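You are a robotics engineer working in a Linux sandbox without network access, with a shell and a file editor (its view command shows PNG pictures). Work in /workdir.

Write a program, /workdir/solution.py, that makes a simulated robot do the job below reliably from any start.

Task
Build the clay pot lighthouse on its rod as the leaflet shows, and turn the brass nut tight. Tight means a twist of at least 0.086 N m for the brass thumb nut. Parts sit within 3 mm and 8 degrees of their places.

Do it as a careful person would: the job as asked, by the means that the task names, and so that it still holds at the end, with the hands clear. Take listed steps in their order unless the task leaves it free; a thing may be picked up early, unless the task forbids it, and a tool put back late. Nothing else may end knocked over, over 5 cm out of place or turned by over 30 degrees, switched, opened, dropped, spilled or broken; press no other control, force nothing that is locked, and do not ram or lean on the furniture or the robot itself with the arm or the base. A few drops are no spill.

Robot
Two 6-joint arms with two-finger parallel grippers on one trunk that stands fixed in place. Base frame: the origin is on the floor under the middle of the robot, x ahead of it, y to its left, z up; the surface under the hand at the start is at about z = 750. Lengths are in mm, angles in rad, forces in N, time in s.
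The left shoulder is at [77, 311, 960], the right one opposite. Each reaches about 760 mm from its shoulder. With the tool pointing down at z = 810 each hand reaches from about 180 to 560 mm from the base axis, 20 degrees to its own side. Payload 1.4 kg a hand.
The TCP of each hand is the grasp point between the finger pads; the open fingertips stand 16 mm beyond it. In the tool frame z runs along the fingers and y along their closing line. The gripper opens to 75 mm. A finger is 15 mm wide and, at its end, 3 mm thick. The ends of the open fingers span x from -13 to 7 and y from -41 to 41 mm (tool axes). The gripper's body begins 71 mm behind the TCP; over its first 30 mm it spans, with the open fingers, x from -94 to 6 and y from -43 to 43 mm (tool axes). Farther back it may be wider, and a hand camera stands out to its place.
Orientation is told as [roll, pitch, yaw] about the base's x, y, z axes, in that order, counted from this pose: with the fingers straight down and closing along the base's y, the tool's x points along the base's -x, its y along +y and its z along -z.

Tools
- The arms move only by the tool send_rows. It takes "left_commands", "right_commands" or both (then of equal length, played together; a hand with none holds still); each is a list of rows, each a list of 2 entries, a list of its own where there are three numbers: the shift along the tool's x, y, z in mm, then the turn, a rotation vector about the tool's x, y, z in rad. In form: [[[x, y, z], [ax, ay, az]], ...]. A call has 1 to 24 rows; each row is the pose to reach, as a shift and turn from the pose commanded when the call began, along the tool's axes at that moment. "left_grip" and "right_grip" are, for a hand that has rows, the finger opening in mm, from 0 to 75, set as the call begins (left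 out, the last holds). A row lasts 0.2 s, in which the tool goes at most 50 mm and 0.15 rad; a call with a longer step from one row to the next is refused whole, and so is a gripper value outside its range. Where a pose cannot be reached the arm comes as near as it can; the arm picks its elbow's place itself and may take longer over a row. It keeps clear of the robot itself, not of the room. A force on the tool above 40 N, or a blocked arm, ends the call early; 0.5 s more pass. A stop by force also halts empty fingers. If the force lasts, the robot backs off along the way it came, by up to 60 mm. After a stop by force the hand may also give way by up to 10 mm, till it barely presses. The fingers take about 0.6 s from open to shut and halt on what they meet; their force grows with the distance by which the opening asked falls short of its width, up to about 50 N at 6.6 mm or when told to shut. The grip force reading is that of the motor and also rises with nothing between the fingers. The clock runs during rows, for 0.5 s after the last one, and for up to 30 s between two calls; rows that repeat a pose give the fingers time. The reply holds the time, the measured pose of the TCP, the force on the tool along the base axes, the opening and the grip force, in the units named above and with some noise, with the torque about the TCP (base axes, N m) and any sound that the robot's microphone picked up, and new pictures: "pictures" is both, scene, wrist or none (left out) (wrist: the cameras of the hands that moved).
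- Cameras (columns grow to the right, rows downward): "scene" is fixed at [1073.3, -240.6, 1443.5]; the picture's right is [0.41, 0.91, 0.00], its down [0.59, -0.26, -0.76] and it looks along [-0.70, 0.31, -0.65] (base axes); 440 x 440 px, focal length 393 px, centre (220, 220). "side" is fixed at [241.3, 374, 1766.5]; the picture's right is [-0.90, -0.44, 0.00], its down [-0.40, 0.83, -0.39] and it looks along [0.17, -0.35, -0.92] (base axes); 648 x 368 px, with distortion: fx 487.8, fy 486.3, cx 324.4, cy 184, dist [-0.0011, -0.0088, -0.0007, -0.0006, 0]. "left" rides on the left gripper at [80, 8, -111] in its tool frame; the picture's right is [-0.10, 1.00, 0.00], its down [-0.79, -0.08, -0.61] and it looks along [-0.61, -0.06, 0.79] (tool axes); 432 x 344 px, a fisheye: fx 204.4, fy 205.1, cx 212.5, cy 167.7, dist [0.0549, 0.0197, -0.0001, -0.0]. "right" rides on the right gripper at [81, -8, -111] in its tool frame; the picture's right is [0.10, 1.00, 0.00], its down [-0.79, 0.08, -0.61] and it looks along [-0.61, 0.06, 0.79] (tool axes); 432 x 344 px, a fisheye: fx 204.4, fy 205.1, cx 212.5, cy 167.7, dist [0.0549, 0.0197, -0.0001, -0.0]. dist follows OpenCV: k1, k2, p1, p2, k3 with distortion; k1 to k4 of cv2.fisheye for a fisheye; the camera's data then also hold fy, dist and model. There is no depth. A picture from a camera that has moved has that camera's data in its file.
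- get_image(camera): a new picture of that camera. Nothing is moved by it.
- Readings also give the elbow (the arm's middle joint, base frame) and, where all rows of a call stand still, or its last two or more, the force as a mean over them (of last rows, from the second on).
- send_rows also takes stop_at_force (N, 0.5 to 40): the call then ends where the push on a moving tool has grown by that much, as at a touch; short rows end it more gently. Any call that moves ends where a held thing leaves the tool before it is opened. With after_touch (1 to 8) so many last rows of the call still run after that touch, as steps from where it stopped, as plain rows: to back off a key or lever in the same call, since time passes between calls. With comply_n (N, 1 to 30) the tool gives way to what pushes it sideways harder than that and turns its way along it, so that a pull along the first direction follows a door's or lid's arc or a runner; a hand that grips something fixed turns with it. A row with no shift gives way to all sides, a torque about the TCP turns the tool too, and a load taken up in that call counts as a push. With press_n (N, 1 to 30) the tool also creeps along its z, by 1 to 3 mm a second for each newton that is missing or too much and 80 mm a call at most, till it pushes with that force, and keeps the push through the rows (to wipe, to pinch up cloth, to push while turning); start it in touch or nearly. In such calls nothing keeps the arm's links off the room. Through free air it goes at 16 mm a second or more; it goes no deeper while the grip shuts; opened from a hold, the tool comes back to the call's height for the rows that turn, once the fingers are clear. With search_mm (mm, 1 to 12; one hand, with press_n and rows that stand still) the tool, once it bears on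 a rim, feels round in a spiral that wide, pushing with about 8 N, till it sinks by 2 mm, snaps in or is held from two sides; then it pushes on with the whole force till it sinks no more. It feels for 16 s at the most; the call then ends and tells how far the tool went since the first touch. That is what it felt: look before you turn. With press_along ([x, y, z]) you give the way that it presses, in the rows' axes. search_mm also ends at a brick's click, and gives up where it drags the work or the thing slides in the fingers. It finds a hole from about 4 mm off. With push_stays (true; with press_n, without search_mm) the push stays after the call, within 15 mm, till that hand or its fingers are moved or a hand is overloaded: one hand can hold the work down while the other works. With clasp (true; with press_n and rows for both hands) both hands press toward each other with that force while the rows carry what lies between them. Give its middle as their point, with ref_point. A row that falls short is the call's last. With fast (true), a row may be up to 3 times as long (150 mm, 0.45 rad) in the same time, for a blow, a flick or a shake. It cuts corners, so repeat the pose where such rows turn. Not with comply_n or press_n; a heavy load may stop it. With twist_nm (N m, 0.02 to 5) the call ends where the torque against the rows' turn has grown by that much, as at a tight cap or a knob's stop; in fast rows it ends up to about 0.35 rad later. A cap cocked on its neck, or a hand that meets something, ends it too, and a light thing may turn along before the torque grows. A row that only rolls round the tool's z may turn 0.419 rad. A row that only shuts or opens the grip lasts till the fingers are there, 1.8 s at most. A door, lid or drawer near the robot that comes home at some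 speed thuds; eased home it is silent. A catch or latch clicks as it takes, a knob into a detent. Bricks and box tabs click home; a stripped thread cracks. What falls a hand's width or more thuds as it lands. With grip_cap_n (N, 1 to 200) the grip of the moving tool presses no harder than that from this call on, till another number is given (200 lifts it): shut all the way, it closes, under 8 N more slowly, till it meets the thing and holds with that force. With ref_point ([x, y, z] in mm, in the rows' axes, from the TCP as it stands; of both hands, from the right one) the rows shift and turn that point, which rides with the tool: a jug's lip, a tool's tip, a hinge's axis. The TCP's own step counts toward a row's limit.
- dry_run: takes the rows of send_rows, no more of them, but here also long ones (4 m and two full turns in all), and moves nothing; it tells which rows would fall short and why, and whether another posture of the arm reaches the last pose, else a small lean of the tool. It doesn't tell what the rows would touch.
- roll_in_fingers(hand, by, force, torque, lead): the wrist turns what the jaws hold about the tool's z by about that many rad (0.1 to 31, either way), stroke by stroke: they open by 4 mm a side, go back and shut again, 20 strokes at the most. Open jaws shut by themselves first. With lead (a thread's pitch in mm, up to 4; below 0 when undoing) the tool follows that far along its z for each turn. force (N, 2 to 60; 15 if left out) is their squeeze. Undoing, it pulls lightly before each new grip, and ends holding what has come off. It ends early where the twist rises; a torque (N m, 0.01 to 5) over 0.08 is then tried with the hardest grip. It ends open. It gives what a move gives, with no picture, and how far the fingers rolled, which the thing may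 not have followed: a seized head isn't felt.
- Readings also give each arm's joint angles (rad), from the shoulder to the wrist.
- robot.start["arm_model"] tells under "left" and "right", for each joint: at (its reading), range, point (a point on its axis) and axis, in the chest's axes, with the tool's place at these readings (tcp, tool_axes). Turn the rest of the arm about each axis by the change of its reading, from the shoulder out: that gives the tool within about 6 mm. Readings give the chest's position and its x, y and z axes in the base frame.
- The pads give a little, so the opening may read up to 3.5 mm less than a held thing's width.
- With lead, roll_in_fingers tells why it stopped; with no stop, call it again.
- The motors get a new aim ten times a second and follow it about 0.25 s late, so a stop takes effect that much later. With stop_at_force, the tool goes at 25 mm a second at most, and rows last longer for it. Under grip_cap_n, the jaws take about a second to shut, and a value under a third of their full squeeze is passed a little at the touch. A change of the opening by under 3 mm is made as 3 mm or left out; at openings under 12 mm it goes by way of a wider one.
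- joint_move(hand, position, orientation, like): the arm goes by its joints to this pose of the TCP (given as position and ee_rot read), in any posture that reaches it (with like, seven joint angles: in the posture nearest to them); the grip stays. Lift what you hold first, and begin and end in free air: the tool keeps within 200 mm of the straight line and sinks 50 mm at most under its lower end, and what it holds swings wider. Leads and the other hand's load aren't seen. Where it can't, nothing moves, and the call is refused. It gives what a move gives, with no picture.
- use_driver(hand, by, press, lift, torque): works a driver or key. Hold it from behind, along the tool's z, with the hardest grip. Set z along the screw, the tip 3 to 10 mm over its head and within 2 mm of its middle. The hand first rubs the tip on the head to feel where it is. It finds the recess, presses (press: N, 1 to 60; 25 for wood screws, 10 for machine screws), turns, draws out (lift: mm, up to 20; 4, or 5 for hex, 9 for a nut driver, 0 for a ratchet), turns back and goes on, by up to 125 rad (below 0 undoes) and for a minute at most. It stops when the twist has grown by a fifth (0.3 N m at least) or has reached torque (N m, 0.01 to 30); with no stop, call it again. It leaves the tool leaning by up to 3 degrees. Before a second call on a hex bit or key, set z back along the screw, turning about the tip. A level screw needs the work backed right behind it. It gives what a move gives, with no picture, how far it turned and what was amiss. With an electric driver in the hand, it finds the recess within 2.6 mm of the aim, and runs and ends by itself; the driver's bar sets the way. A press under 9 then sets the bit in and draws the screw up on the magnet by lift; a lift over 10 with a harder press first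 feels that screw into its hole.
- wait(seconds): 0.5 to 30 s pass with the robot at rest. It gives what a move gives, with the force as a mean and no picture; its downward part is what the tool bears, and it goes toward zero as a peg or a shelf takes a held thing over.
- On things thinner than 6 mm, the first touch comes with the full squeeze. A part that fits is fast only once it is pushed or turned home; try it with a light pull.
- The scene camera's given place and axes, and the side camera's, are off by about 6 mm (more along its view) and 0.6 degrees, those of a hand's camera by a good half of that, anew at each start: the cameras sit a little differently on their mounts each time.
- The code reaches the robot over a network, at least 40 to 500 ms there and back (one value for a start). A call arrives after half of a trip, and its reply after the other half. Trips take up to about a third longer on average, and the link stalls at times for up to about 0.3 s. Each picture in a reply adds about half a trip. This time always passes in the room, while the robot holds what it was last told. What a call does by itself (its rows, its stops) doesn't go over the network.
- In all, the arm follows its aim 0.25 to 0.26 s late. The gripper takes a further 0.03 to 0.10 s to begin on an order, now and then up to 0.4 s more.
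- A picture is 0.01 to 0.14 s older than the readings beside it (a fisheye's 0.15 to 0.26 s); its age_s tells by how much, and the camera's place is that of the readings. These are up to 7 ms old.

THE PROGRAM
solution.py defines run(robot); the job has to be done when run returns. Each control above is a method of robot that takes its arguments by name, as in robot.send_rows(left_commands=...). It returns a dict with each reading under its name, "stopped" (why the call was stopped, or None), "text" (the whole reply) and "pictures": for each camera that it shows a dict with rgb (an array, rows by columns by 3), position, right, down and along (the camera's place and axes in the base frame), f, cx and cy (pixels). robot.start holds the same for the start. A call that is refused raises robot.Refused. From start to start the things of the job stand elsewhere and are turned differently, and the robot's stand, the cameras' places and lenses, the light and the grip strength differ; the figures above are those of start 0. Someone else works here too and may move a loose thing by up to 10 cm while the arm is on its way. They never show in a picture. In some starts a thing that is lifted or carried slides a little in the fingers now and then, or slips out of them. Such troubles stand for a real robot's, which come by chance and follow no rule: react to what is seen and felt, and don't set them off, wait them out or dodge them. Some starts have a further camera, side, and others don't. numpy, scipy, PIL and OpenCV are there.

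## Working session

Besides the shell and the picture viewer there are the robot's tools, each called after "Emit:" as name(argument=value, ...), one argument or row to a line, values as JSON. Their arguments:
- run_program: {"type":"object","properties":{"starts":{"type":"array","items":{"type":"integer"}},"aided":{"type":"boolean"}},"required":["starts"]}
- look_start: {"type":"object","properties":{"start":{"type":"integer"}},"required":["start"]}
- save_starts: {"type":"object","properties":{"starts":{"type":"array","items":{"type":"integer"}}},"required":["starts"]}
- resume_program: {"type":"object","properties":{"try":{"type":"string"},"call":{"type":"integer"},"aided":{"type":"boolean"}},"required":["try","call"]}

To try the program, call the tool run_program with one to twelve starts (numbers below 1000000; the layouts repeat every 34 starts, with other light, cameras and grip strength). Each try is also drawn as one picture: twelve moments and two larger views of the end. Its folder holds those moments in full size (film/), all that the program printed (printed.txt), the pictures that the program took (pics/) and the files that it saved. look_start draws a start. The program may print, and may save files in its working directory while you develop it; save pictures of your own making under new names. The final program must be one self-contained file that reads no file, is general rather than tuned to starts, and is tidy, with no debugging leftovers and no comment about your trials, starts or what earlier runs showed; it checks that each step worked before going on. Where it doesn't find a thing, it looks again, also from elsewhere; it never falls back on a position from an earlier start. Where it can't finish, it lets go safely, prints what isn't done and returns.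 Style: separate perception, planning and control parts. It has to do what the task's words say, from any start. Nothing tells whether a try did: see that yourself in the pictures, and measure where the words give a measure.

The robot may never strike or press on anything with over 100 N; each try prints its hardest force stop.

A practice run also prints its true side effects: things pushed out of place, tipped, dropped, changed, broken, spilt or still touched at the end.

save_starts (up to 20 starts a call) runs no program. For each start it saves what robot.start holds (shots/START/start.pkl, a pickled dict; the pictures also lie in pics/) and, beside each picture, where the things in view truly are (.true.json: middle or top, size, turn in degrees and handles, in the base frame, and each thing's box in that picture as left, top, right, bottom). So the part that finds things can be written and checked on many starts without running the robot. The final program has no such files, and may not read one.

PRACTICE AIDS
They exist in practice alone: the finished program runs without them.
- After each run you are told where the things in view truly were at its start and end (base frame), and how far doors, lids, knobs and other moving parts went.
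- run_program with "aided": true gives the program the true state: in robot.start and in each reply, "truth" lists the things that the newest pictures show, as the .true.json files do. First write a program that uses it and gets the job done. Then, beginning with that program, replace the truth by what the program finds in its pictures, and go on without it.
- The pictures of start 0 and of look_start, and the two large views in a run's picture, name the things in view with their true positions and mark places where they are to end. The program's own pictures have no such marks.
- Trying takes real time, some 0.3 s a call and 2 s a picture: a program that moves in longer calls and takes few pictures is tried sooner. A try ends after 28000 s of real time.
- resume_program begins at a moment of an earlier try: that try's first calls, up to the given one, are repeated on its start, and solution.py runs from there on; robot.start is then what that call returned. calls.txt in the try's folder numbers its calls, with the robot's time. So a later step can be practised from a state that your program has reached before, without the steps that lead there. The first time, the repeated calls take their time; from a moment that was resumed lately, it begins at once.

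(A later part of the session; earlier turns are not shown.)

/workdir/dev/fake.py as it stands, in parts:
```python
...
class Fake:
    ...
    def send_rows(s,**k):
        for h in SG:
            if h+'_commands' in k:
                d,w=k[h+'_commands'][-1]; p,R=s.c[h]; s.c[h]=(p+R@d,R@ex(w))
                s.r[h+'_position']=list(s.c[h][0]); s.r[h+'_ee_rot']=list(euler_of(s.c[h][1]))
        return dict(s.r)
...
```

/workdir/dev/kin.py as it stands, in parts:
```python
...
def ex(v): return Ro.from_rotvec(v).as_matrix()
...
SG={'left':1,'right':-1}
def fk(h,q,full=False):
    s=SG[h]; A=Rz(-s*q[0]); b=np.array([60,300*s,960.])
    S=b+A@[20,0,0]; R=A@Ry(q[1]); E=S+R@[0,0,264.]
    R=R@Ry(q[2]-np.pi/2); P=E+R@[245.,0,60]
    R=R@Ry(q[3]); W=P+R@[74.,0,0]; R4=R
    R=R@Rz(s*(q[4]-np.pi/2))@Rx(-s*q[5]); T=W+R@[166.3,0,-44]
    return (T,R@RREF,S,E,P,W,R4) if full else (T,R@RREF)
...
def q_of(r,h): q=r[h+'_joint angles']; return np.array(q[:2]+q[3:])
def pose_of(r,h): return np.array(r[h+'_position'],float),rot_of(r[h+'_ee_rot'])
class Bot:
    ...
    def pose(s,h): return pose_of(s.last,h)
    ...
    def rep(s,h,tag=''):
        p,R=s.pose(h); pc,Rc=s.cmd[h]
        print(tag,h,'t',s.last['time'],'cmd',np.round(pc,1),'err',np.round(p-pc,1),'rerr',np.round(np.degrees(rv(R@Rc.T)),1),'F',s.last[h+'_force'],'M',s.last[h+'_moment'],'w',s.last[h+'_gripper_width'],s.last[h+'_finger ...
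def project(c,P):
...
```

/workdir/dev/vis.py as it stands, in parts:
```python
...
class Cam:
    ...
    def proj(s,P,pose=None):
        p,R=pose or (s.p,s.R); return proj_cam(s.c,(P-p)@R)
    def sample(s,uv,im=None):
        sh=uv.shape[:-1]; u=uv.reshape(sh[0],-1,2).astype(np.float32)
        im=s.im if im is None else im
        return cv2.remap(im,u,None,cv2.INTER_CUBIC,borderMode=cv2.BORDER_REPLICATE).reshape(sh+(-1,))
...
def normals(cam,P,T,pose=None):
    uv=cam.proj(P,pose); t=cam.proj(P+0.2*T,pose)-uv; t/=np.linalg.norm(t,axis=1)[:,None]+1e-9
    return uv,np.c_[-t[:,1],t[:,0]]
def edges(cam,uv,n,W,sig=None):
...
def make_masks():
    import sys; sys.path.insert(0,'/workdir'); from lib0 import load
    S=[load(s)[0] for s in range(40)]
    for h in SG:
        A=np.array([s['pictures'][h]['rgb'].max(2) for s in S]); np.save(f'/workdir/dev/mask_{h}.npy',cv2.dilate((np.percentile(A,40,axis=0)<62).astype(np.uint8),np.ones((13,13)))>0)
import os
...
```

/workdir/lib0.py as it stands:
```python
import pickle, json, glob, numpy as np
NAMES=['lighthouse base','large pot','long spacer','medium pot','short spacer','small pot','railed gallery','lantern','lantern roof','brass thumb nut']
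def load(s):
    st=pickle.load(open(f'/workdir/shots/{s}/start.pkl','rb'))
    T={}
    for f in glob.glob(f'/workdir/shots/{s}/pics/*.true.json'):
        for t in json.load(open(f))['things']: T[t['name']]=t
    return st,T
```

View /workdir/v.png

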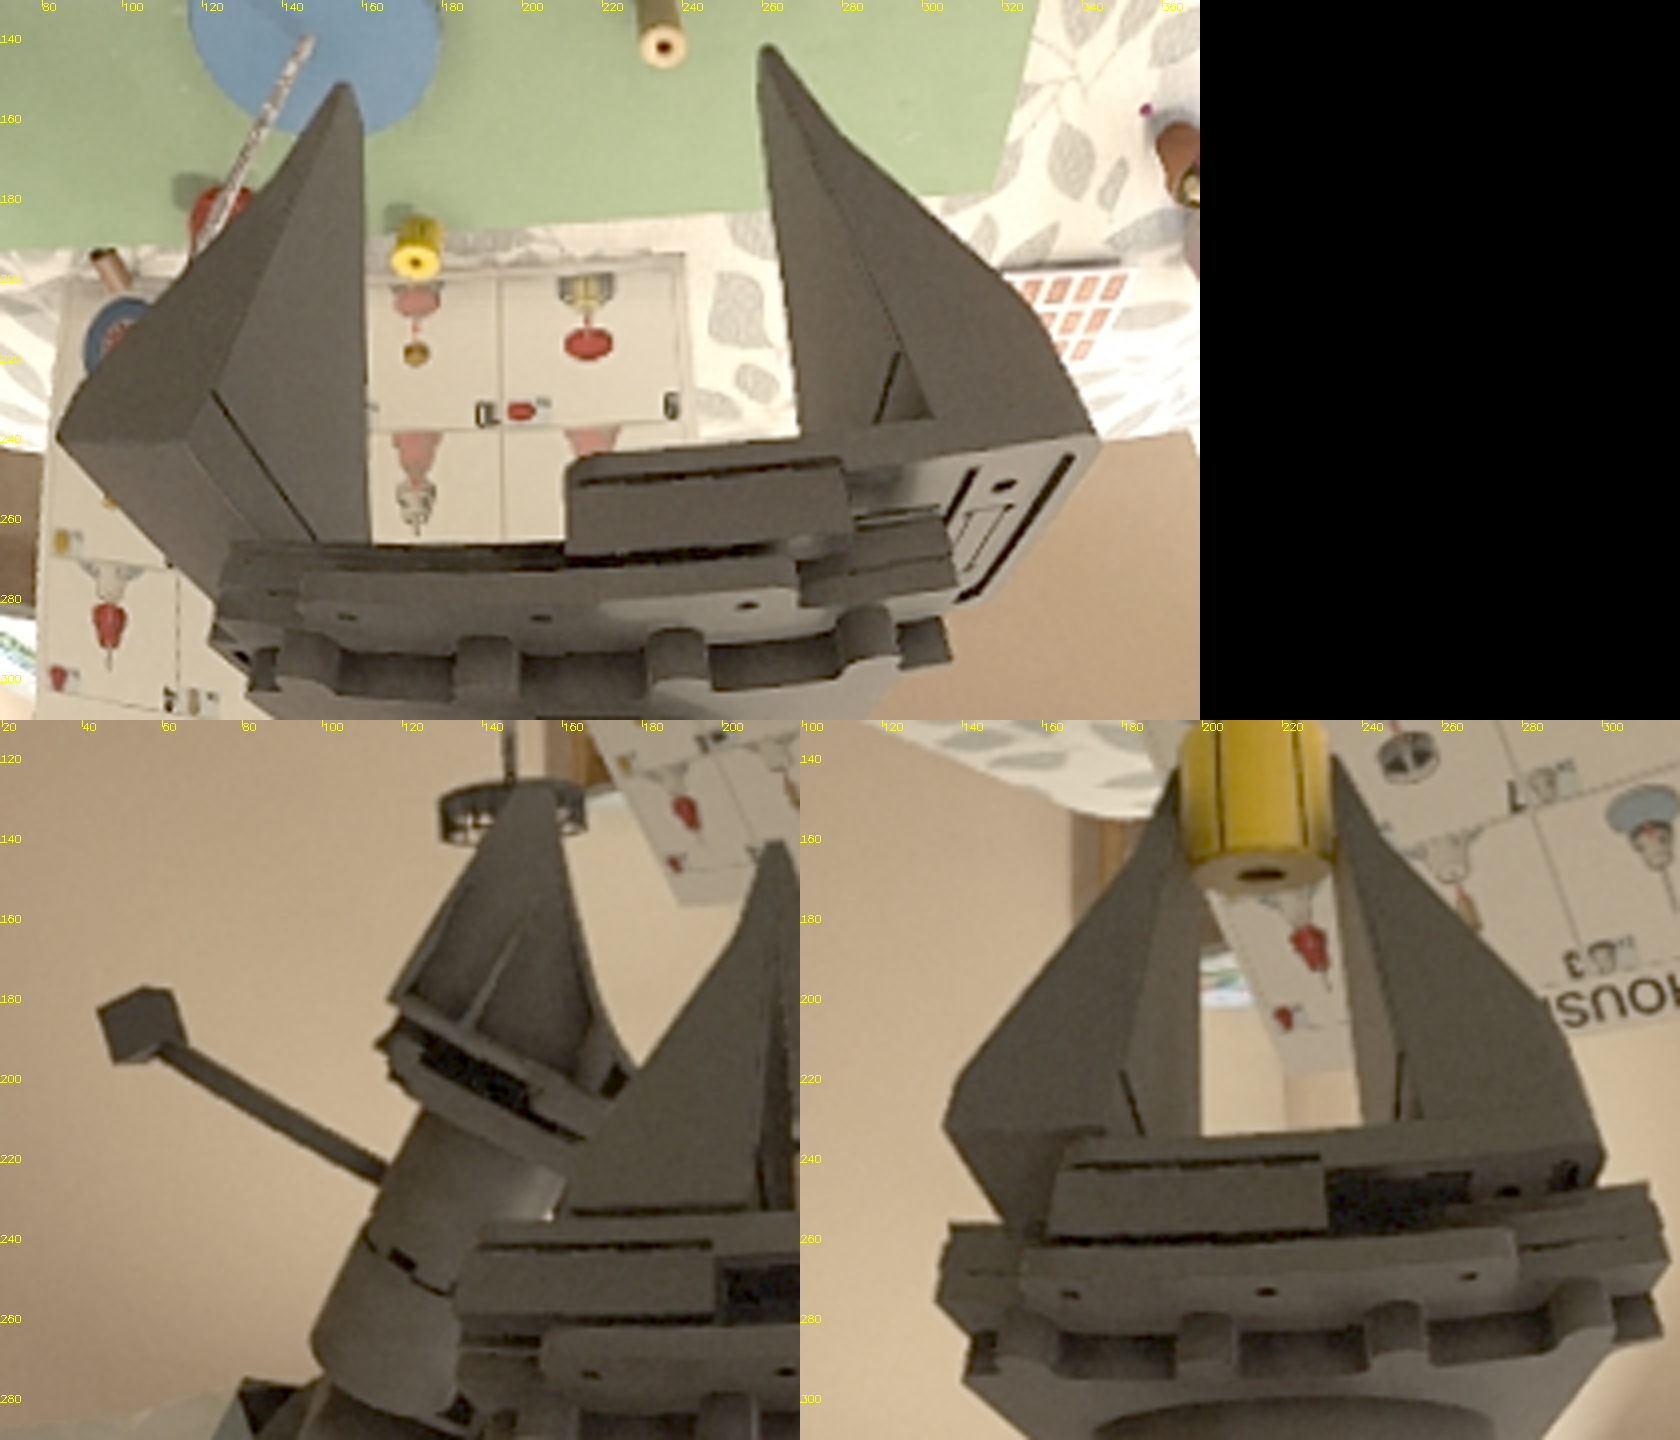

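```bash
mkdir -p /workdir/src; cd /workdir; cat > dev/ffit.py <<'EOF'
import sys; sys.path.insert(0,'/workdir'); sys.path.insert(0,'/workdir/dev')
from vis import *
from lib0 import load
np.set_printoptions(precision=2,suppress=True,linewidth=200)
S=[load(s)[0] for s in range(40)]
print('fk err',max(np.abs(fk(h,q_of(s,h))[0]-s[h+'_position']).max() for s in S for h in SG))
D=[]
for s in S:
    for h in SG:
        c=Cam(s['pictures'][h]); p,R=pose_of(s,h); c.p=R.T@(c.p-p); c.R=R.T@c.R; D.append((h,c,s[h+'_gripper_width'],np.zeros(6)))
for h in SG: print(h,np.mean([c.p for g,c,w,x in D if g==h],0),np.std([c.p for g,c,w,x in D if g==h],0))
ZO=np.array([15,2,-10,-25,-42,-55.]); U=np.array([3,7,12,24,37,41.]); ZI=np.array([15,5,-15,-40.]); X=np.array([-8,-16,-35,-60.])
def pts(sh,w):
    u,x=sh[:6],sh[6:]; P=[];T=[]
    for sg in(-1,1):
        for A in (np.c_[0*ZO+6.5,sg*(w/2+u),ZO],np.c_[x,0*x+sg*w/2,ZI]):
            for a,b in zip(A,A[1:]):
                t=(np.arange(5)+.5)/5; P.append(a+t[:,None]*(b-a)); T.append(np.tile((b-a)/np.linalg.norm(b-a),(5,1)))
    return np.concatenate(P),np.concatenate(T)
sh=np.r_[U,X]
for W in (12,8,5,3,2,2,2):
    A=np.zeros((10,10)); g=np.zeros(10); st=[]
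    for h,c,w,x in D:
        P,T=pts(sh,w); pose=lambda x:(c.p+x[:3],c.R@ex(x[3:])); uv,n=normals(c,P,T,pose(x))
        s=np.arange(-W,W+.1,.5); v=np.minimum(c.sample(uv[:,None]+n[:,None]*s[:,None]).max(2),110)
        if W>4:
            gr=np.abs(v[:,2:]-v[:,:-2]); k=gr.argmax(1); tg=uv+n*s[k+1][:,None]; wt=np.clip(gr.max(1)/8,0,1)
        else: tg,wt=edges(c,uv,n,W)
        f=lambda y,sh=sh:np.r_[wt*((c.proj(pts(sh,w)[0],pose(y))-tg)*n).sum(1)/.5/max(1,W/3),y/[2.5,2.5,2.5,.005,.005,.005]]
        r=least_squares(f,x,loss='cauchy',x_scale=[1,1,1,.003,.003,.003],max_nfev=15); x[:]=r.x; e=f(x); rw=1/np.sqrt(1+e*e); rw[-6:]=1
        Js=np.array([(f(x,sh+d*.01)-e)/.01 for d in np.eye(10)]).T*rw[:,None]; Jx=np.array([(f(x+d*1e-4)-e)/1e-4 for d in np.eye(6)]).T*rw[:,None]
        Js-=Jx@np.linalg.lstsq(Jx,Js,rcond=None)[0]; A+=Js.T@Js; g+=Js.T@(e*rw); st.append(e[:-6]*.5)
    sh=sh-np.linalg.solve(A+np.eye(10)*.1,g); M=np.array([d[3] for d in D]); print(W,sh,'mean',M.mean(0)*[1,1,1,57,57,57],'sd',M.std(0)*[1,1,1,57,57,57],'res',np.median(np.abs(st)))
print(np.median(st,0).reshape(-1,5))
print('post sd',np.sqrt(np.diag(np.linalg.inv(Jx.T@Jx)))*[1,1,1,57,57,57]); print(M[20:22])
h,c,w,x=D[4]; im=cv2.resize(c.c['rgb'][130:260,70:360,::-1],None,fx=4,fy=4,interpolation=cv2.INTER_CUBIC)
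for u in c.proj(pts(sh,w)[0],(c.p+x[:3],c.R@ex(x[3:]))): cv2.circle(im,(int((u[0]-70+.5)*4),int((u[1]-130+.5)*4)),1,(255,0,255))
cv2.imwrite('/workdir/v.png',im)
EOF
time python dev/ffit.py
```

```text
fk err 0.6296732708927664
left [  80.38    7.89 -109.34] [0.46 0.25 0.53]
right [  80.43   -7.87 -110.17] [0.55 0.49 0.19]
12 [  2.84   5.27   7.22  12.9   33.32  38.37  -5.99 -15.27 -27.04 -46.98] mean [ 1.23  0.47  8.38 -0.5   0.01  0.02] sd [3.17 1.97 4.77 2.14 0.04 0.61] res 0.2740521563889549
8 [  3.75   5.95   8.98  14.57  33.27  39.9   -7.34 -16.41 -28.03 -45.88] mean [-0.13  0.47  1.84 -0.2   0.02  0.04] sd [2.46 1.93 4.03 1.05 0.05 0.22] res 0.17352761351252616
5 [  3.34   5.52   8.22  14.18  32.56  39.58  -8.55 -17.25 -29.23 -46.72] mean [ 0.52  0.43  3.03 -0.01  0.03  0.03] sd [2.52 1.91 3.62 0.18 0.19 0.23] res 0.14362056551388344
3 [  3.18   5.3    7.99  14.22  31.97  39.09  -9.66 -18.29 -30.68 -48.11] mean [ 0.3   0.35  3.36 -0.21  0.07  0.02] sd [2.6  1.88 3.59 0.29 0.2  0.22] res 0.17250682379947413
2 [  3.02   5.18   7.8   14.13  31.55  38.81  -9.82 -18.47 -30.96 -48.28] mean [-0.48  0.31  4.01 -0.03  0.09  0.04] sd [2.57 1.86 3.55 0.25 0.23 0.23] res 0.13971644320795715
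2 [  2.94   5.07   7.67  13.97  31.11  38.63  -9.78 -18.45 -30.99 -48.25] mean [-0.66  0.33  4.07 -0.03  0.08  0.06] sd [2.53 1.86 3.58 0.26 0.22 0.23] res 0.13291041573040094
2 [  2.89   5.03   7.6   13.88  30.71  38.46  -9.74 -18.44 -31.   -48.2 ] mean [-0.69  0.35  4.02 -0.06  0.07  0.06] sd [2.5  1.86 3.63 0.27 0.2  0.24] res 0.12837164408541185
[[ 0.05  0.03 -0.01 -0.03 -0.05]
 [-0.01  0.08  0.21  0.24  0.02]
 [-0.15 -0.18 -0.16 -0.09 -0.1 ]
 [ 1.1   0.    0.    0.    0.  ]
 [ 0.    0.    0.    0.    0.  ]
 [ 0.02  0.02  0.01  0.04 -0.01]
 [-0.01  0.   -0.01 -0.03 -0.04]
 [-0.05 -0.11 -0.13  0.    0.  ]
 [-0.06 -0.01  0.02  0.05  0.09]
 [ 0.07 -0.02 -0.16 -0.19 -0.01]
 [ 0.19  0.2   0.17  0.16  0.16]
 [-1.05  0.    0.    0.    0.  ]
 [ 0.    0.    0.    0.   -0.01]
 [-0.02 -0.05 -0.05 -0.06 -0.07]
 [-0.   -0.   -0.   -0.01 -0.02]
 [-0.01  0.07  0.14  0.    0.  ]]
post sd [0.34 0.7  0.37 0.18 0.25 0.13]
[[-0.7  -1.48  0.02 -0.   -0.    0.  ]
 [ 2.47  1.41  3.41  0.    0.01 -0.  ]]
real	0m13.611s
user	0m13.326s
sys	0m0.341s
```

View /workdir/v.png

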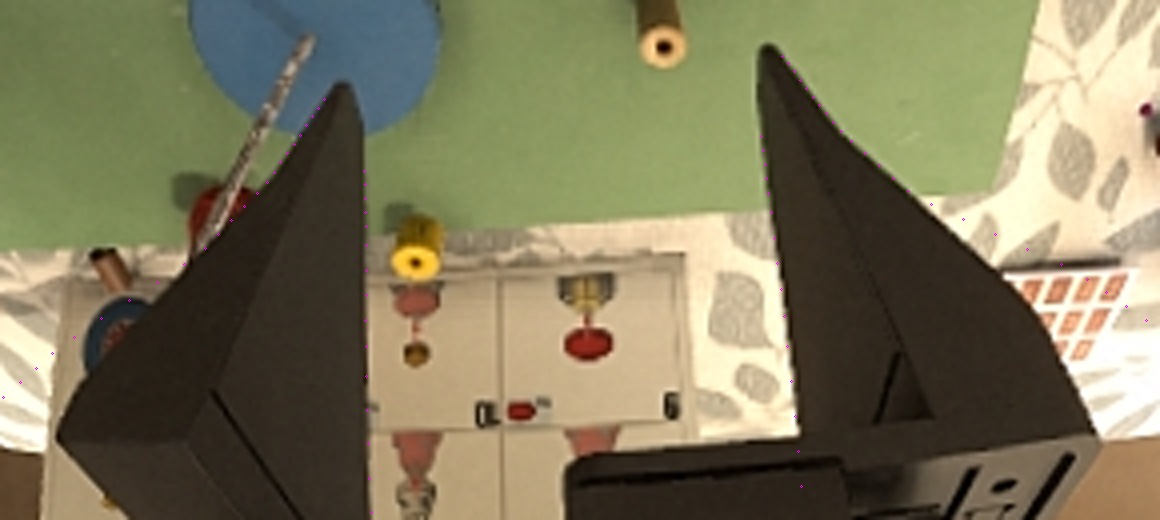

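```bash
cd /workdir; ls; ls dev src runs; cat dev/kin.py; cat dev/phys.py
```

```text
dev
lib0.py
m_scene0.png
m_scene1.png
m_scene2.png
pics
runs
shots
solution.py
src
start0
t1.py
t2.py
v.png
v2.png
dev:
__pycache__
ba.py
ba10.pkl
cal1.py
em.py
fake.py
ffit.py
kfit.py
kin.py
mask_left.npy
mask_right.npy
phys.py
t3.py
t4.py
t5.py
v1.py
vis.py

runs:
003_start29
004_start29
005_start10
006_start10
007_start10
008_start10
009_start10
010_start10
011_start10
012_start10
013_start10
014_start10
015_start10
016_start10
017_start10
018_start10
019_start10
020_start10

src:
import numpy as np, pickle, cv2
from scipy.spatial.transform import Rotation as Ro
R0=np.diag([-1.,1,-1])
def Rx(a): c,s=np.cos(a),np.sin(a); return np.array([[1,0,0],[0,c,-s],[0,s,c]])
def Ry(a): c,s=np.cos(a),np.sin(a); return np.array([[c,0,s],[0,1,0],[-s,0,c]])
def Rz(a): c,s=np.cos(a),np.sin(a); return np.array([[c,-s,0],[s,c,0],[0,0,1]])
def rot_of(e): return Rz(e[2])@Ry(e[1])@Rx(e[0])@R0
def euler_of(R): return Ro.from_matrix(R@R0).as_euler('xyz')
def rv(R): return Ro.from_matrix(R).as_rotvec()
def ex(v): return Ro.from_rotvec(v).as_matrix()
def att(yaw,tilt): return Rz(yaw)@Ry(-tilt)@R0
RREF=np.array([[0,0,1.],[0,1,0],[-1,0,0]])
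LO=np.array([-2.58309,-1.53589,0.03491,-1.53589,0.03491,-2.05949]);HI=np.array([3.01942,2.05949,3.05433,1.53589,3.10669,2.05949])
SG={'left':1,'right':-1}
def fk(h,q,full=False):
    s=SG[h]; A=Rz(-s*q[0]); b=np.array([60,300*s,960.])
    S=b+A@[20,0,0]; R=A@Ry(q[1]); E=S+R@[0,0,264.]
    R=R@Ry(q[2]-np.pi/2); P=E+R@[245.,0,60]
    R=R@Ry(q[3]); W=P+R@[74.,0,0]; R4=R
    R=R@Rz(s*(q[4]-np.pi/2))@Rx(-s*q[5]); T=W+R@[166.3,0,-44]
    return (T,R@RREF,S,E,P,W,R4) if full else (T,R@RREF)
def ik(h,p,R):
    s=SG[h]; W=np.asarray(p)-R@[44,0,166.3]; d=W-[60,300*s,960.]
    az=np.arctan2(d[1],d[0]); M=Rz(-az)@R@RREF.T
    yaw=np.arcsin(np.clip(M[1,0],-1,1)); pit=np.arctan2(-M[2,0],M[0,0]); roll=np.arctan2(-M[1,2],M[1,1])
    r=np.hypot(d[0],d[1])-20-74*np.cos(pit); z=d[2]+74*np.sin(pit)
    L1,L2=264.,np.hypot(245,60); D=np.hypot(r,z)
    c=(D*D-L1*L1-L2*L2)/(2*L1*L2)
    if abs(c)>1: return None
    g=np.arccos(c); q2=np.arctan2(r,z)-np.arctan2(L2*np.sin(g),L1+L2*np.cos(g)); q3=g+np.arctan2(60,245)
    return np.array([-s*az,q2,q3,pit-q2-q3+np.pi/2,np.pi/2+s*yaw,-s*roll])
def ok(q,m=0.05): return q is not None and np.all(q>LO+m) and np.all(q<HI-m) and q[2]>0.24+3*m
def q_of(r,h): q=r[h+'_joint angles']; return np.array(q[:2]+q[3:])
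def pose_of(r,h): return np.array(r[h+'_position'],float),rot_of(r[h+'_ee_rot'])
class Bot:
    def __init__(s,robot):
        s.r=robot; s.last=robot.start; s.cmd={h:pose_of(robot.start,h) for h in SG}; s.log=[('start',{},robot.start,dict(s.cmd))]
    def call(s,name,**k):
        r=getattr(s.r,name)(**k)
        if 'left_position' in r: s.last=r
        s.log.append((name,k,r,dict(s.cmd))); return r
    def pose(s,h): return pose_of(s.last,h)
    def rows(s,h,poses,**k):
        for i in range(0,len(poses),24):
            p0,R0_=s.cmd[h]; ch=poses[i:i+24]
            rows=[[(R0_.T@(p-p0)).tolist(),rv(R0_.T@R).tolist()] for p,R in ch]
            s.cmd[h]=ch[-1]
            r=s.call('send_rows',**{h+'_commands':rows},**k)
            if r['stopped'] or 'out of reach' in r['text']:
                print('!!',h,r['stopped'],[l for l in r['text'].split('\n') if 'reach' in l]); s.cmd[h]=s.pose(h); break
        return r
    def line(s,h,p,R=None,step=30,turn=0.12,hold=0,**k):
        p0,Ra=s.cmd[h]; R=Ra if R is None else R; w=rv(Ra.T@R); p=np.asarray(p,float)
        n=int(max(1,np.ceil(np.linalg.norm(p-p0)/step),np.ceil(np.linalg.norm(w)/turn)))
        return s.rows(h,[(p0+(p-p0)*i/n,Ra@ex(w*i/n)) for i in range(1,n+1)]+[(p,R)]*hold,**k)
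    def joint(s,h,p,R,hold=0,**k):
        qa=ik(h,*s.cmd[h]); qb=ik(h,p,R); assert qb is not None,(h,p)
        if qa is None: qa=q_of(s.last,h)
        for n in range(1,200):
            P=[fk(h,qa+(qb-qa)*i/n) for i in range(n+1)]
            if all(np.linalg.norm(a[0]-b[0])<40 and np.linalg.norm(rv(a[1].T@b[1]))<0.13 for a,b in zip(P,P[1:])): break
        return s.rows(h,P[1:]+[P[-1]]*hold,**k)
    def grip(s,h,w,n=1,**k): return s.rows(h,[s.cmd[h]]*n,**{h+'_grip':w},**k)
    def img(s,c): return s.call('get_image',camera=c)['pictures'][c]
    def save(s,f='log.pkl'): pickle.dump(s.log,open(f,'wb'))
    def rep(s,h,tag=''):
        p,R=s.pose(h); pc,Rc=s.cmd[h]
        print(tag,h,'t',s.last['time'],'cmd',np.round(pc,1),'err',np.round(p-pc,1),'rerr',np.round(np.degrees(rv(R@Rc.T)),1),'F',s.last[h+'_force'],'M',s.last[h+'_moment'],'w',s.last[h+'_gripper_width'],s.last[h+'_finger_force'])
def project(c,P):
    X=(np.asarray(P,float)-c['position'])@np.array([c['right'],c['down'],c['along']]).T
    return proj_cam(c,X)
def proj_cam(c,X):
    r=np.hypot(X[...,0],X[...,1])+1e-12; k=c.get('dist'); fy=c.get('fy',c['f'])
    if c.get('model')=='fisheye':
        t=np.arctan2(r,X[...,2]); s=t*(1+t*t*(k[0]+t*t*(k[1]+t*t*(k[2]+t*t*k[3]))))/r; x,y=X[...,0]*s,X[...,1]*s
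    else:
        x,y=X[...,0]/X[...,2],X[...,1]/X[...,2]
        if k is not None:
            r2=x*x+y*y; g=1+r2*(k[0]+r2*(k[1]+r2*k[4])); x,y=x*g+2*k[2]*x*y+k[3]*(r2+2*x*x),y*g+k[2]*(r2+2*y*y)+2*k[3]*x*y
    return np.stack([c['f']*x+c['cx'],fy*y+c['cy']],-1)
from kin import *
D=np.radians
X={'left':np.array([[-0.18,0.22,-0.32,3.23,-1.21,1.79],[0,.05,.14,.68,1.57,0],[12.37,2.05,-5.24,.04,-1.51,.18]]),
   'right':np.array([[.48,-.5,-.34,-2.45,2.73,-3.49],[0,.06,.07,.59,1.74,0],[-10.74,4.23,-1.92,.08,-.55,.48]])}
def torques(h,q):
    T,R,S,E,P,W,R4=fk(h,q,True); ax=Rz(-SG[h]*q[0])[:,1]; G=W+60*R[:,2]
    M=[((S+E)/2,1.2),(E,.3),((E+P)/2,.6),(P,.4),(W,.4),(G,.7)]
    tq=lambda o,a,ms:sum(np.cross(c-o,[0,0,-9.8e-3*m])@a for c,m in ms)
    return np.array([0,tq(S,ax,M),tq(E,ax,M[2:]),tq(P,ax,M[4:]),tq(W,SG[h]*R4[:,2],M[5:]),0])
def true(h,p,R):
    q=ik(h,p,R); x=X[h]; p,R=fk(h,q+D(x[0]+x[1]*torques(h,q))); b=np.array([60,300*SG[h],960]); B=ex(D(x[2,3:]))
    return B@(p-b)+b+x[2,:3],B@R
def read(h,p,R):
    x=X[h]; b=np.array([60,300*SG[h],960]); B=ex(D(x[2,3:])); qt=ik(h,B.T@(np.asarray(p)-b-x[2,:3])+b,B.T@R); assert qt is not None,p
    q=qt-D(x[0]); q=q-D(x[1]*torques(h,q)); assert ok(q,0.02),(p,q)
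    return fk(h,q)
class TB(Bot):
    def tp(s,h): return true(h,*s.pose(h))
    def J(s,h,p,R,**k): return s.joint(h,*read(h,p,R),**k)
    def L(s,h,p,R,**k): return s.line(h,*read(h,p,R),**k)
    def T(s,n):
        t=[t for t in s.last['truth'] if t['name']==n]; return (t[0]['centre'],t[0]['yaw'],t[0]['tilt'],t[0]['foot_top_z']) if t else None
```

```bash
cd /workdir; cat dev/vis.py; cat lib0.py; cat dev/ffit.py
```

```text
from kin import *
from scipy.optimize import least_squares
def pot(s): return [(35.5*s,0),(35.5*s,13*s),(31.5*s,13.01*s),(21.5*s,60*s)]
PROF={'large pot':pot(1),'medium pot':pot(5/6),'small pot':pot(2/3),'long spacer':[(9.5,0),(9.5,41)],'short spacer':[(9.5,0),(9.5,31.5)],
 'railed gallery':[(26,0),(26,16)],'lantern':[(13,0),(13,26)],'lantern roof':[(21,0),(21,6),(6,18)],'brass thumb nut':[(11.5,0),(11.5,12),(8,16),(1,18)],
 'lighthouse base':[(60,0),(60,14)],'rod':[(2.5,14),(2.5,213)]}
class Cam:
    def __init__(s,c):
        s.c=c; s.p=np.array(c['position'],float); M=np.array([c['right'],c['down'],c['along']]).T; U,_,V=np.linalg.svd(M); s.R=U@V
        s.im=cv2.GaussianBlur(c['rgb'].astype(np.float32),(0,0),0.6)
    def proj(s,P,pose=None):
        p,R=pose or (s.p,s.R); return proj_cam(s.c,(P-p)@R)
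    def sample(s,uv,im=None):
        sh=uv.shape[:-1]; u=uv.reshape(sh[0],-1,2).astype(np.float32)
        im=s.im if im is None else im
        return cv2.remap(im,u,None,cv2.INTER_CUBIC,borderMode=cv2.BORDER_REPLICATE).reshape(sh+(-1,))
def contour(prof,C,step=2.0,hole=0):
    """points, tangents, ids in the solid's own frame; C is the eye in that frame"""
    prof=np.array(prof,float); P=[];T=[];I=[]
    rings=list(prof)+([(hole,prof[-1,1])] if hole else [])
    for k,(r,z) in enumerate(rings):
        a=np.linspace(0,2*np.pi,int(max(8,2*np.pi*r/step)),endpoint=False)
        P.append(np.c_[r*np.cos(a),r*np.sin(a),np.full(len(a),z)]);T.append(np.c_[-np.sin(a),np.cos(a),0*a]);I.append(np.full(len(a),k))
    a0=np.arctan2(C[1],C[0]);d=np.hypot(C[0],C[1])
    for k,((r0,z0),(r1,z1)) in enumerate(zip(prof,prof[1:])):
        if z1-z0<0.5: continue
        c=(r0+(r1-r0)/(z1-z0)*(C[2]-z0))/d
        if abs(c)>=1: continue
        n=int(max(1,np.hypot(r1-r0,z1-z0)/step)); t=(np.arange(n)+.5)/n
        for sg in(-1,1):
            a=a0+sg*np.arccos(c); r=r0+(r1-r0)*t; v=np.array([(r1-r0)*np.cos(a),(r1-r0)*np.sin(a),z1-z0])
            P.append(np.c_[r*np.cos(a),r*np.sin(a),z0+(z1-z0)*t]);T.append(np.tile(v/np.linalg.norm(v),(n,1)));I.append(np.full(n,100+k))
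    P,T,I=map(np.concatenate,(P,T,I))
    v=~hidden(prof,P,C); return P[v],T[v],I[v]
def hidden(prof,P,C):
    prof=np.asarray(prof); d=C-P; d/=np.linalg.norm(d,axis=1)[:,None]
    L=np.hypot(2*prof[:,0].max(),prof[-1,1]-prof[0,1]); X=P[:,None]+d[:,None]*(L*np.linspace(.05,1,24)**2)[:,None]
    return (np.hypot(X[...,0],X[...,1])<np.interp(X[...,2],prof[:,1],prof[:,0],left=-1,right=-1)-0.02).any(1)
def normals(cam,P,T,pose=None):
    uv=cam.proj(P,pose); t=cam.proj(P+0.2*T,pose)-uv; t/=np.linalg.norm(t,axis=1)[:,None]+1e-9
    return uv,np.c_[-t[:,1],t[:,0]]
def edges(cam,uv,n,W,sig=None):
    s=np.arange(-W-1,W+1.01,0.5); t=np.c_[n[:,1],-n[:,0]]
    X=uv[:,None]+n[:,None]*s[:,None]
    v=(cam.sample(X)*2+cam.sample(X+t[:,None])+cam.sample(X-t[:,None]))/4
    g=np.linalg.norm(v[:,2:]-v[:,:-2],axis=2); s=s[1:-1]
    pk=(g[:,1:-1]>=g[:,:-2])&(g[:,1:-1]>g[:,2:])
    sc=np.where(pk,np.minimum(g[:,1:-1],25)*np.exp(-.5*(s[1:-1]/(sig or W*.7))**2),0); k=sc.argmax(1)+1; i=np.arange(len(uv))
    a,b,c=g[i,k-1],g[i,k],g[i,k+1]; off=s[k]+0.25*(a-c)/np.minimum(a-2*b+c,-1e-6)
    w=np.where(sc.max(1)>0,np.clip((b-2.5)/8,0,1),0)
    return uv+n*np.clip(off,-W,W)[:,None],w
def inview(cam,uv):
    h,w=cam.im.shape[:2]; v=(uv[:,0]>4)&(uv[:,0]<w-5)&(uv[:,1]>4)&(uv[:,1]<h-5)
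    if cam.c.get('model')=='fisheye':
        v&=np.hypot(uv[:,0]-w/2,uv[:,1]-h/2)<235
        m=MASK[cam.name]; v&=~m[np.clip(uv[:,1].astype(int),0,h-1),np.clip(uv[:,0].astype(int),0,w-1)]
    return v
MASK={}
def make_masks():
    import sys; sys.path.insert(0,'/workdir'); from lib0 import load
    S=[load(s)[0] for s in range(40)]
    for h in SG:
        A=np.array([s['pictures'][h]['rgb'].max(2) for s in S]); np.save(f'/workdir/dev/mask_{h}.npy',cv2.dilate((np.percentile(A,40,axis=0)<62).astype(np.uint8),np.ones((13,13)))>0)
import os
if not os.path.exists('/workdir/dev/mask_left.npy'): make_masks()
for h in SG: MASK[h]=np.load(f'/workdir/dev/mask_{h}.npy')
def coarse(cam,uv,n,W,st=1):
    gx=cv2.Sobel(cam.im,-1,1,0)/8;gy=cv2.Sobel(cam.im,-1,0,1)/8
    J=np.dstack([(gx*gx).sum(2),(gx*gy).sum(2),(gy*gy).sum(2)]); J=cv2.GaussianBlur(J,(0,0),st*.9)
    d=np.stack(np.meshgrid(*[np.arange(-W,W+1,st)]*2),-1).reshape(-1,2)
    j=cv2.remap(J,(uv[:,None]+d[None]).astype(np.float32),None,cv2.INTER_NEAREST)
    a,b=n[:,:1],n[:,1:]; gn=j[...,0]*a*a+2*j[...,1]*a*b+j[...,2]*b*b; tot=j[...,0]+j[...,2]
    sc=(np.maximum(2*gn-tot,0)/(tot+15)).mean(0); k=sc.argmax(); return d[k],sc[k]
import pickle, json, glob, numpy as np
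NAMES=['lighthouse base','large pot','long spacer','medium pot','short spacer','small pot','railed gallery','lantern','lantern roof','brass thumb nut']
def load(s):
    st=pickle.load(open(f'/workdir/shots/{s}/start.pkl','rb'))
    T={}
    for f in glob.glob(f'/workdir/shots/{s}/pics/*.true.json'):
        for t in json.load(open(f))['things']: T[t['name']]=t
    return st,T
import sys; sys.path.insert(0,'/workdir'); sys.path.insert(0,'/workdir/dev')
from vis import *
from lib0 import load
np.set_printoptions(precision=2,suppress=True,linewidth=200)
S=[load(s)[0] for s in range(40)]
print('fk err',max(np.abs(fk(h,q_of(s,h))[0]-s[h+'_position']).max() for s in S for h in SG))
D=[]
for s in S:
    for h in SG:
        c=Cam(s['pictures'][h]); p,R=pose_of(s,h); c.p=R.T@(c.p-p); c.R=R.T@c.R; D.append((h,c,s[h+'_gripper_width'],np.zeros(6)))
for h in SG: print(h,np.mean([c.p for g,c,w,x in D if g==h],0),np.std([c.p for g,c,w,x in D if g==h],0))
ZO=np.array([15,2,-10,-25,-42,-55.]); U=np.array([3,7,12,24,37,41.]); ZI=np.array([15,5,-15,-40.]); X=np.array([-8,-16,-35,-60.])
def pts(sh,w):
    u,x=sh[:6],sh[6:]; P=[];T=[]
    for sg in(-1,1):
        for A in (np.c_[0*ZO+6.5,sg*(w/2+u),ZO],np.c_[x,0*x+sg*w/2,ZI]):
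            for a,b in zip(A,A[1:]):
                t=(np.arange(5)+.5)/5; P.append(a+t[:,None]*(b-a)); T.append(np.tile((b-a)/np.linalg.norm(b-a),(5,1)))
    return np.concatenate(P),np.concatenate(T)
sh=np.r_[U,X]
for W in (12,8,5,3,2,2,2):
    A=np.zeros((10,10)); g=np.zeros(10); st=[]
    for h,c,w,x in D:
        P,T=pts(sh,w); pose=lambda x:(c.p+x[:3],c.R@ex(x[3:])); uv,n=normals(c,P,T,pose(x))
        s=np.arange(-W,W+.1,.5); v=np.minimum(c.sample(uv[:,None]+n[:,None]*s[:,None]).max(2),110)
        if W>4:
            gr=np.abs(v[:,2:]-v[:,:-2]); k=gr.argmax(1); tg=uv+n*s[k+1][:,None]; wt=np.clip(gr.max(1)/8,0,1)
        else: tg,wt=edges(c,uv,n,W)
        f=lambda y,sh=sh:np.r_[wt*((c.proj(pts(sh,w)[0],pose(y))-tg)*n).sum(1)/.5/max(1,W/3),y/[2.5,2.5,2.5,.005,.005,.005]]
        r=least_squares(f,x,loss='cauchy',x_scale=[1,1,1,.003,.003,.003],max_nfev=15); x[:]=r.x; e=f(x); rw=1/np.sqrt(1+e*e); rw[-6:]=1
        Js=np.array([(f(x,sh+d*.01)-e)/.01 for d in np.eye(10)]).T*rw[:,None]; Jx=np.array([(f(x+d*1e-4)-e)/1e-4 for d in np.eye(6)]).T*rw[:,None]
        Js-=Jx@np.linalg.lstsq(Jx,Js,rcond=None)[0]; A+=Js.T@Js; g+=Js.T@(e*rw); st.append(e[:-6]*.5)
    sh=sh-np.linalg.solve(A+np.eye(10)*.1,g); M=np.array([d[3] for d in D]); print(W,sh,'mean',M.mean(0)*[1,1,1,57,57,57],'sd',M.std(0)*[1,1,1,57,57,57],'res',np.median(np.abs(st)))
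print(np.median(st,0).reshape(-1,5))
print('post sd',np.sqrt(np.diag(np.linalg.inv(Jx.T@Jx)))*[1,1,1,57,57,57]); print(M[20:22])
h,c,w,x=D[4]; im=cv2.resize(c.c['rgb'][130:260,70:360,::-1],None,fx=4,fy=4,interpolation=cv2.INTER_CUBIC)
for u in c.proj(pts(sh,w)[0],(c.p+x[:3],c.R@ex(x[3:]))): cv2.circle(im,(int((u[0]-70+.5)*4),int((u[1]-130+.5)*4)),1,(255,0,255))
cv2.imwrite('/workdir/v.png',im)
```

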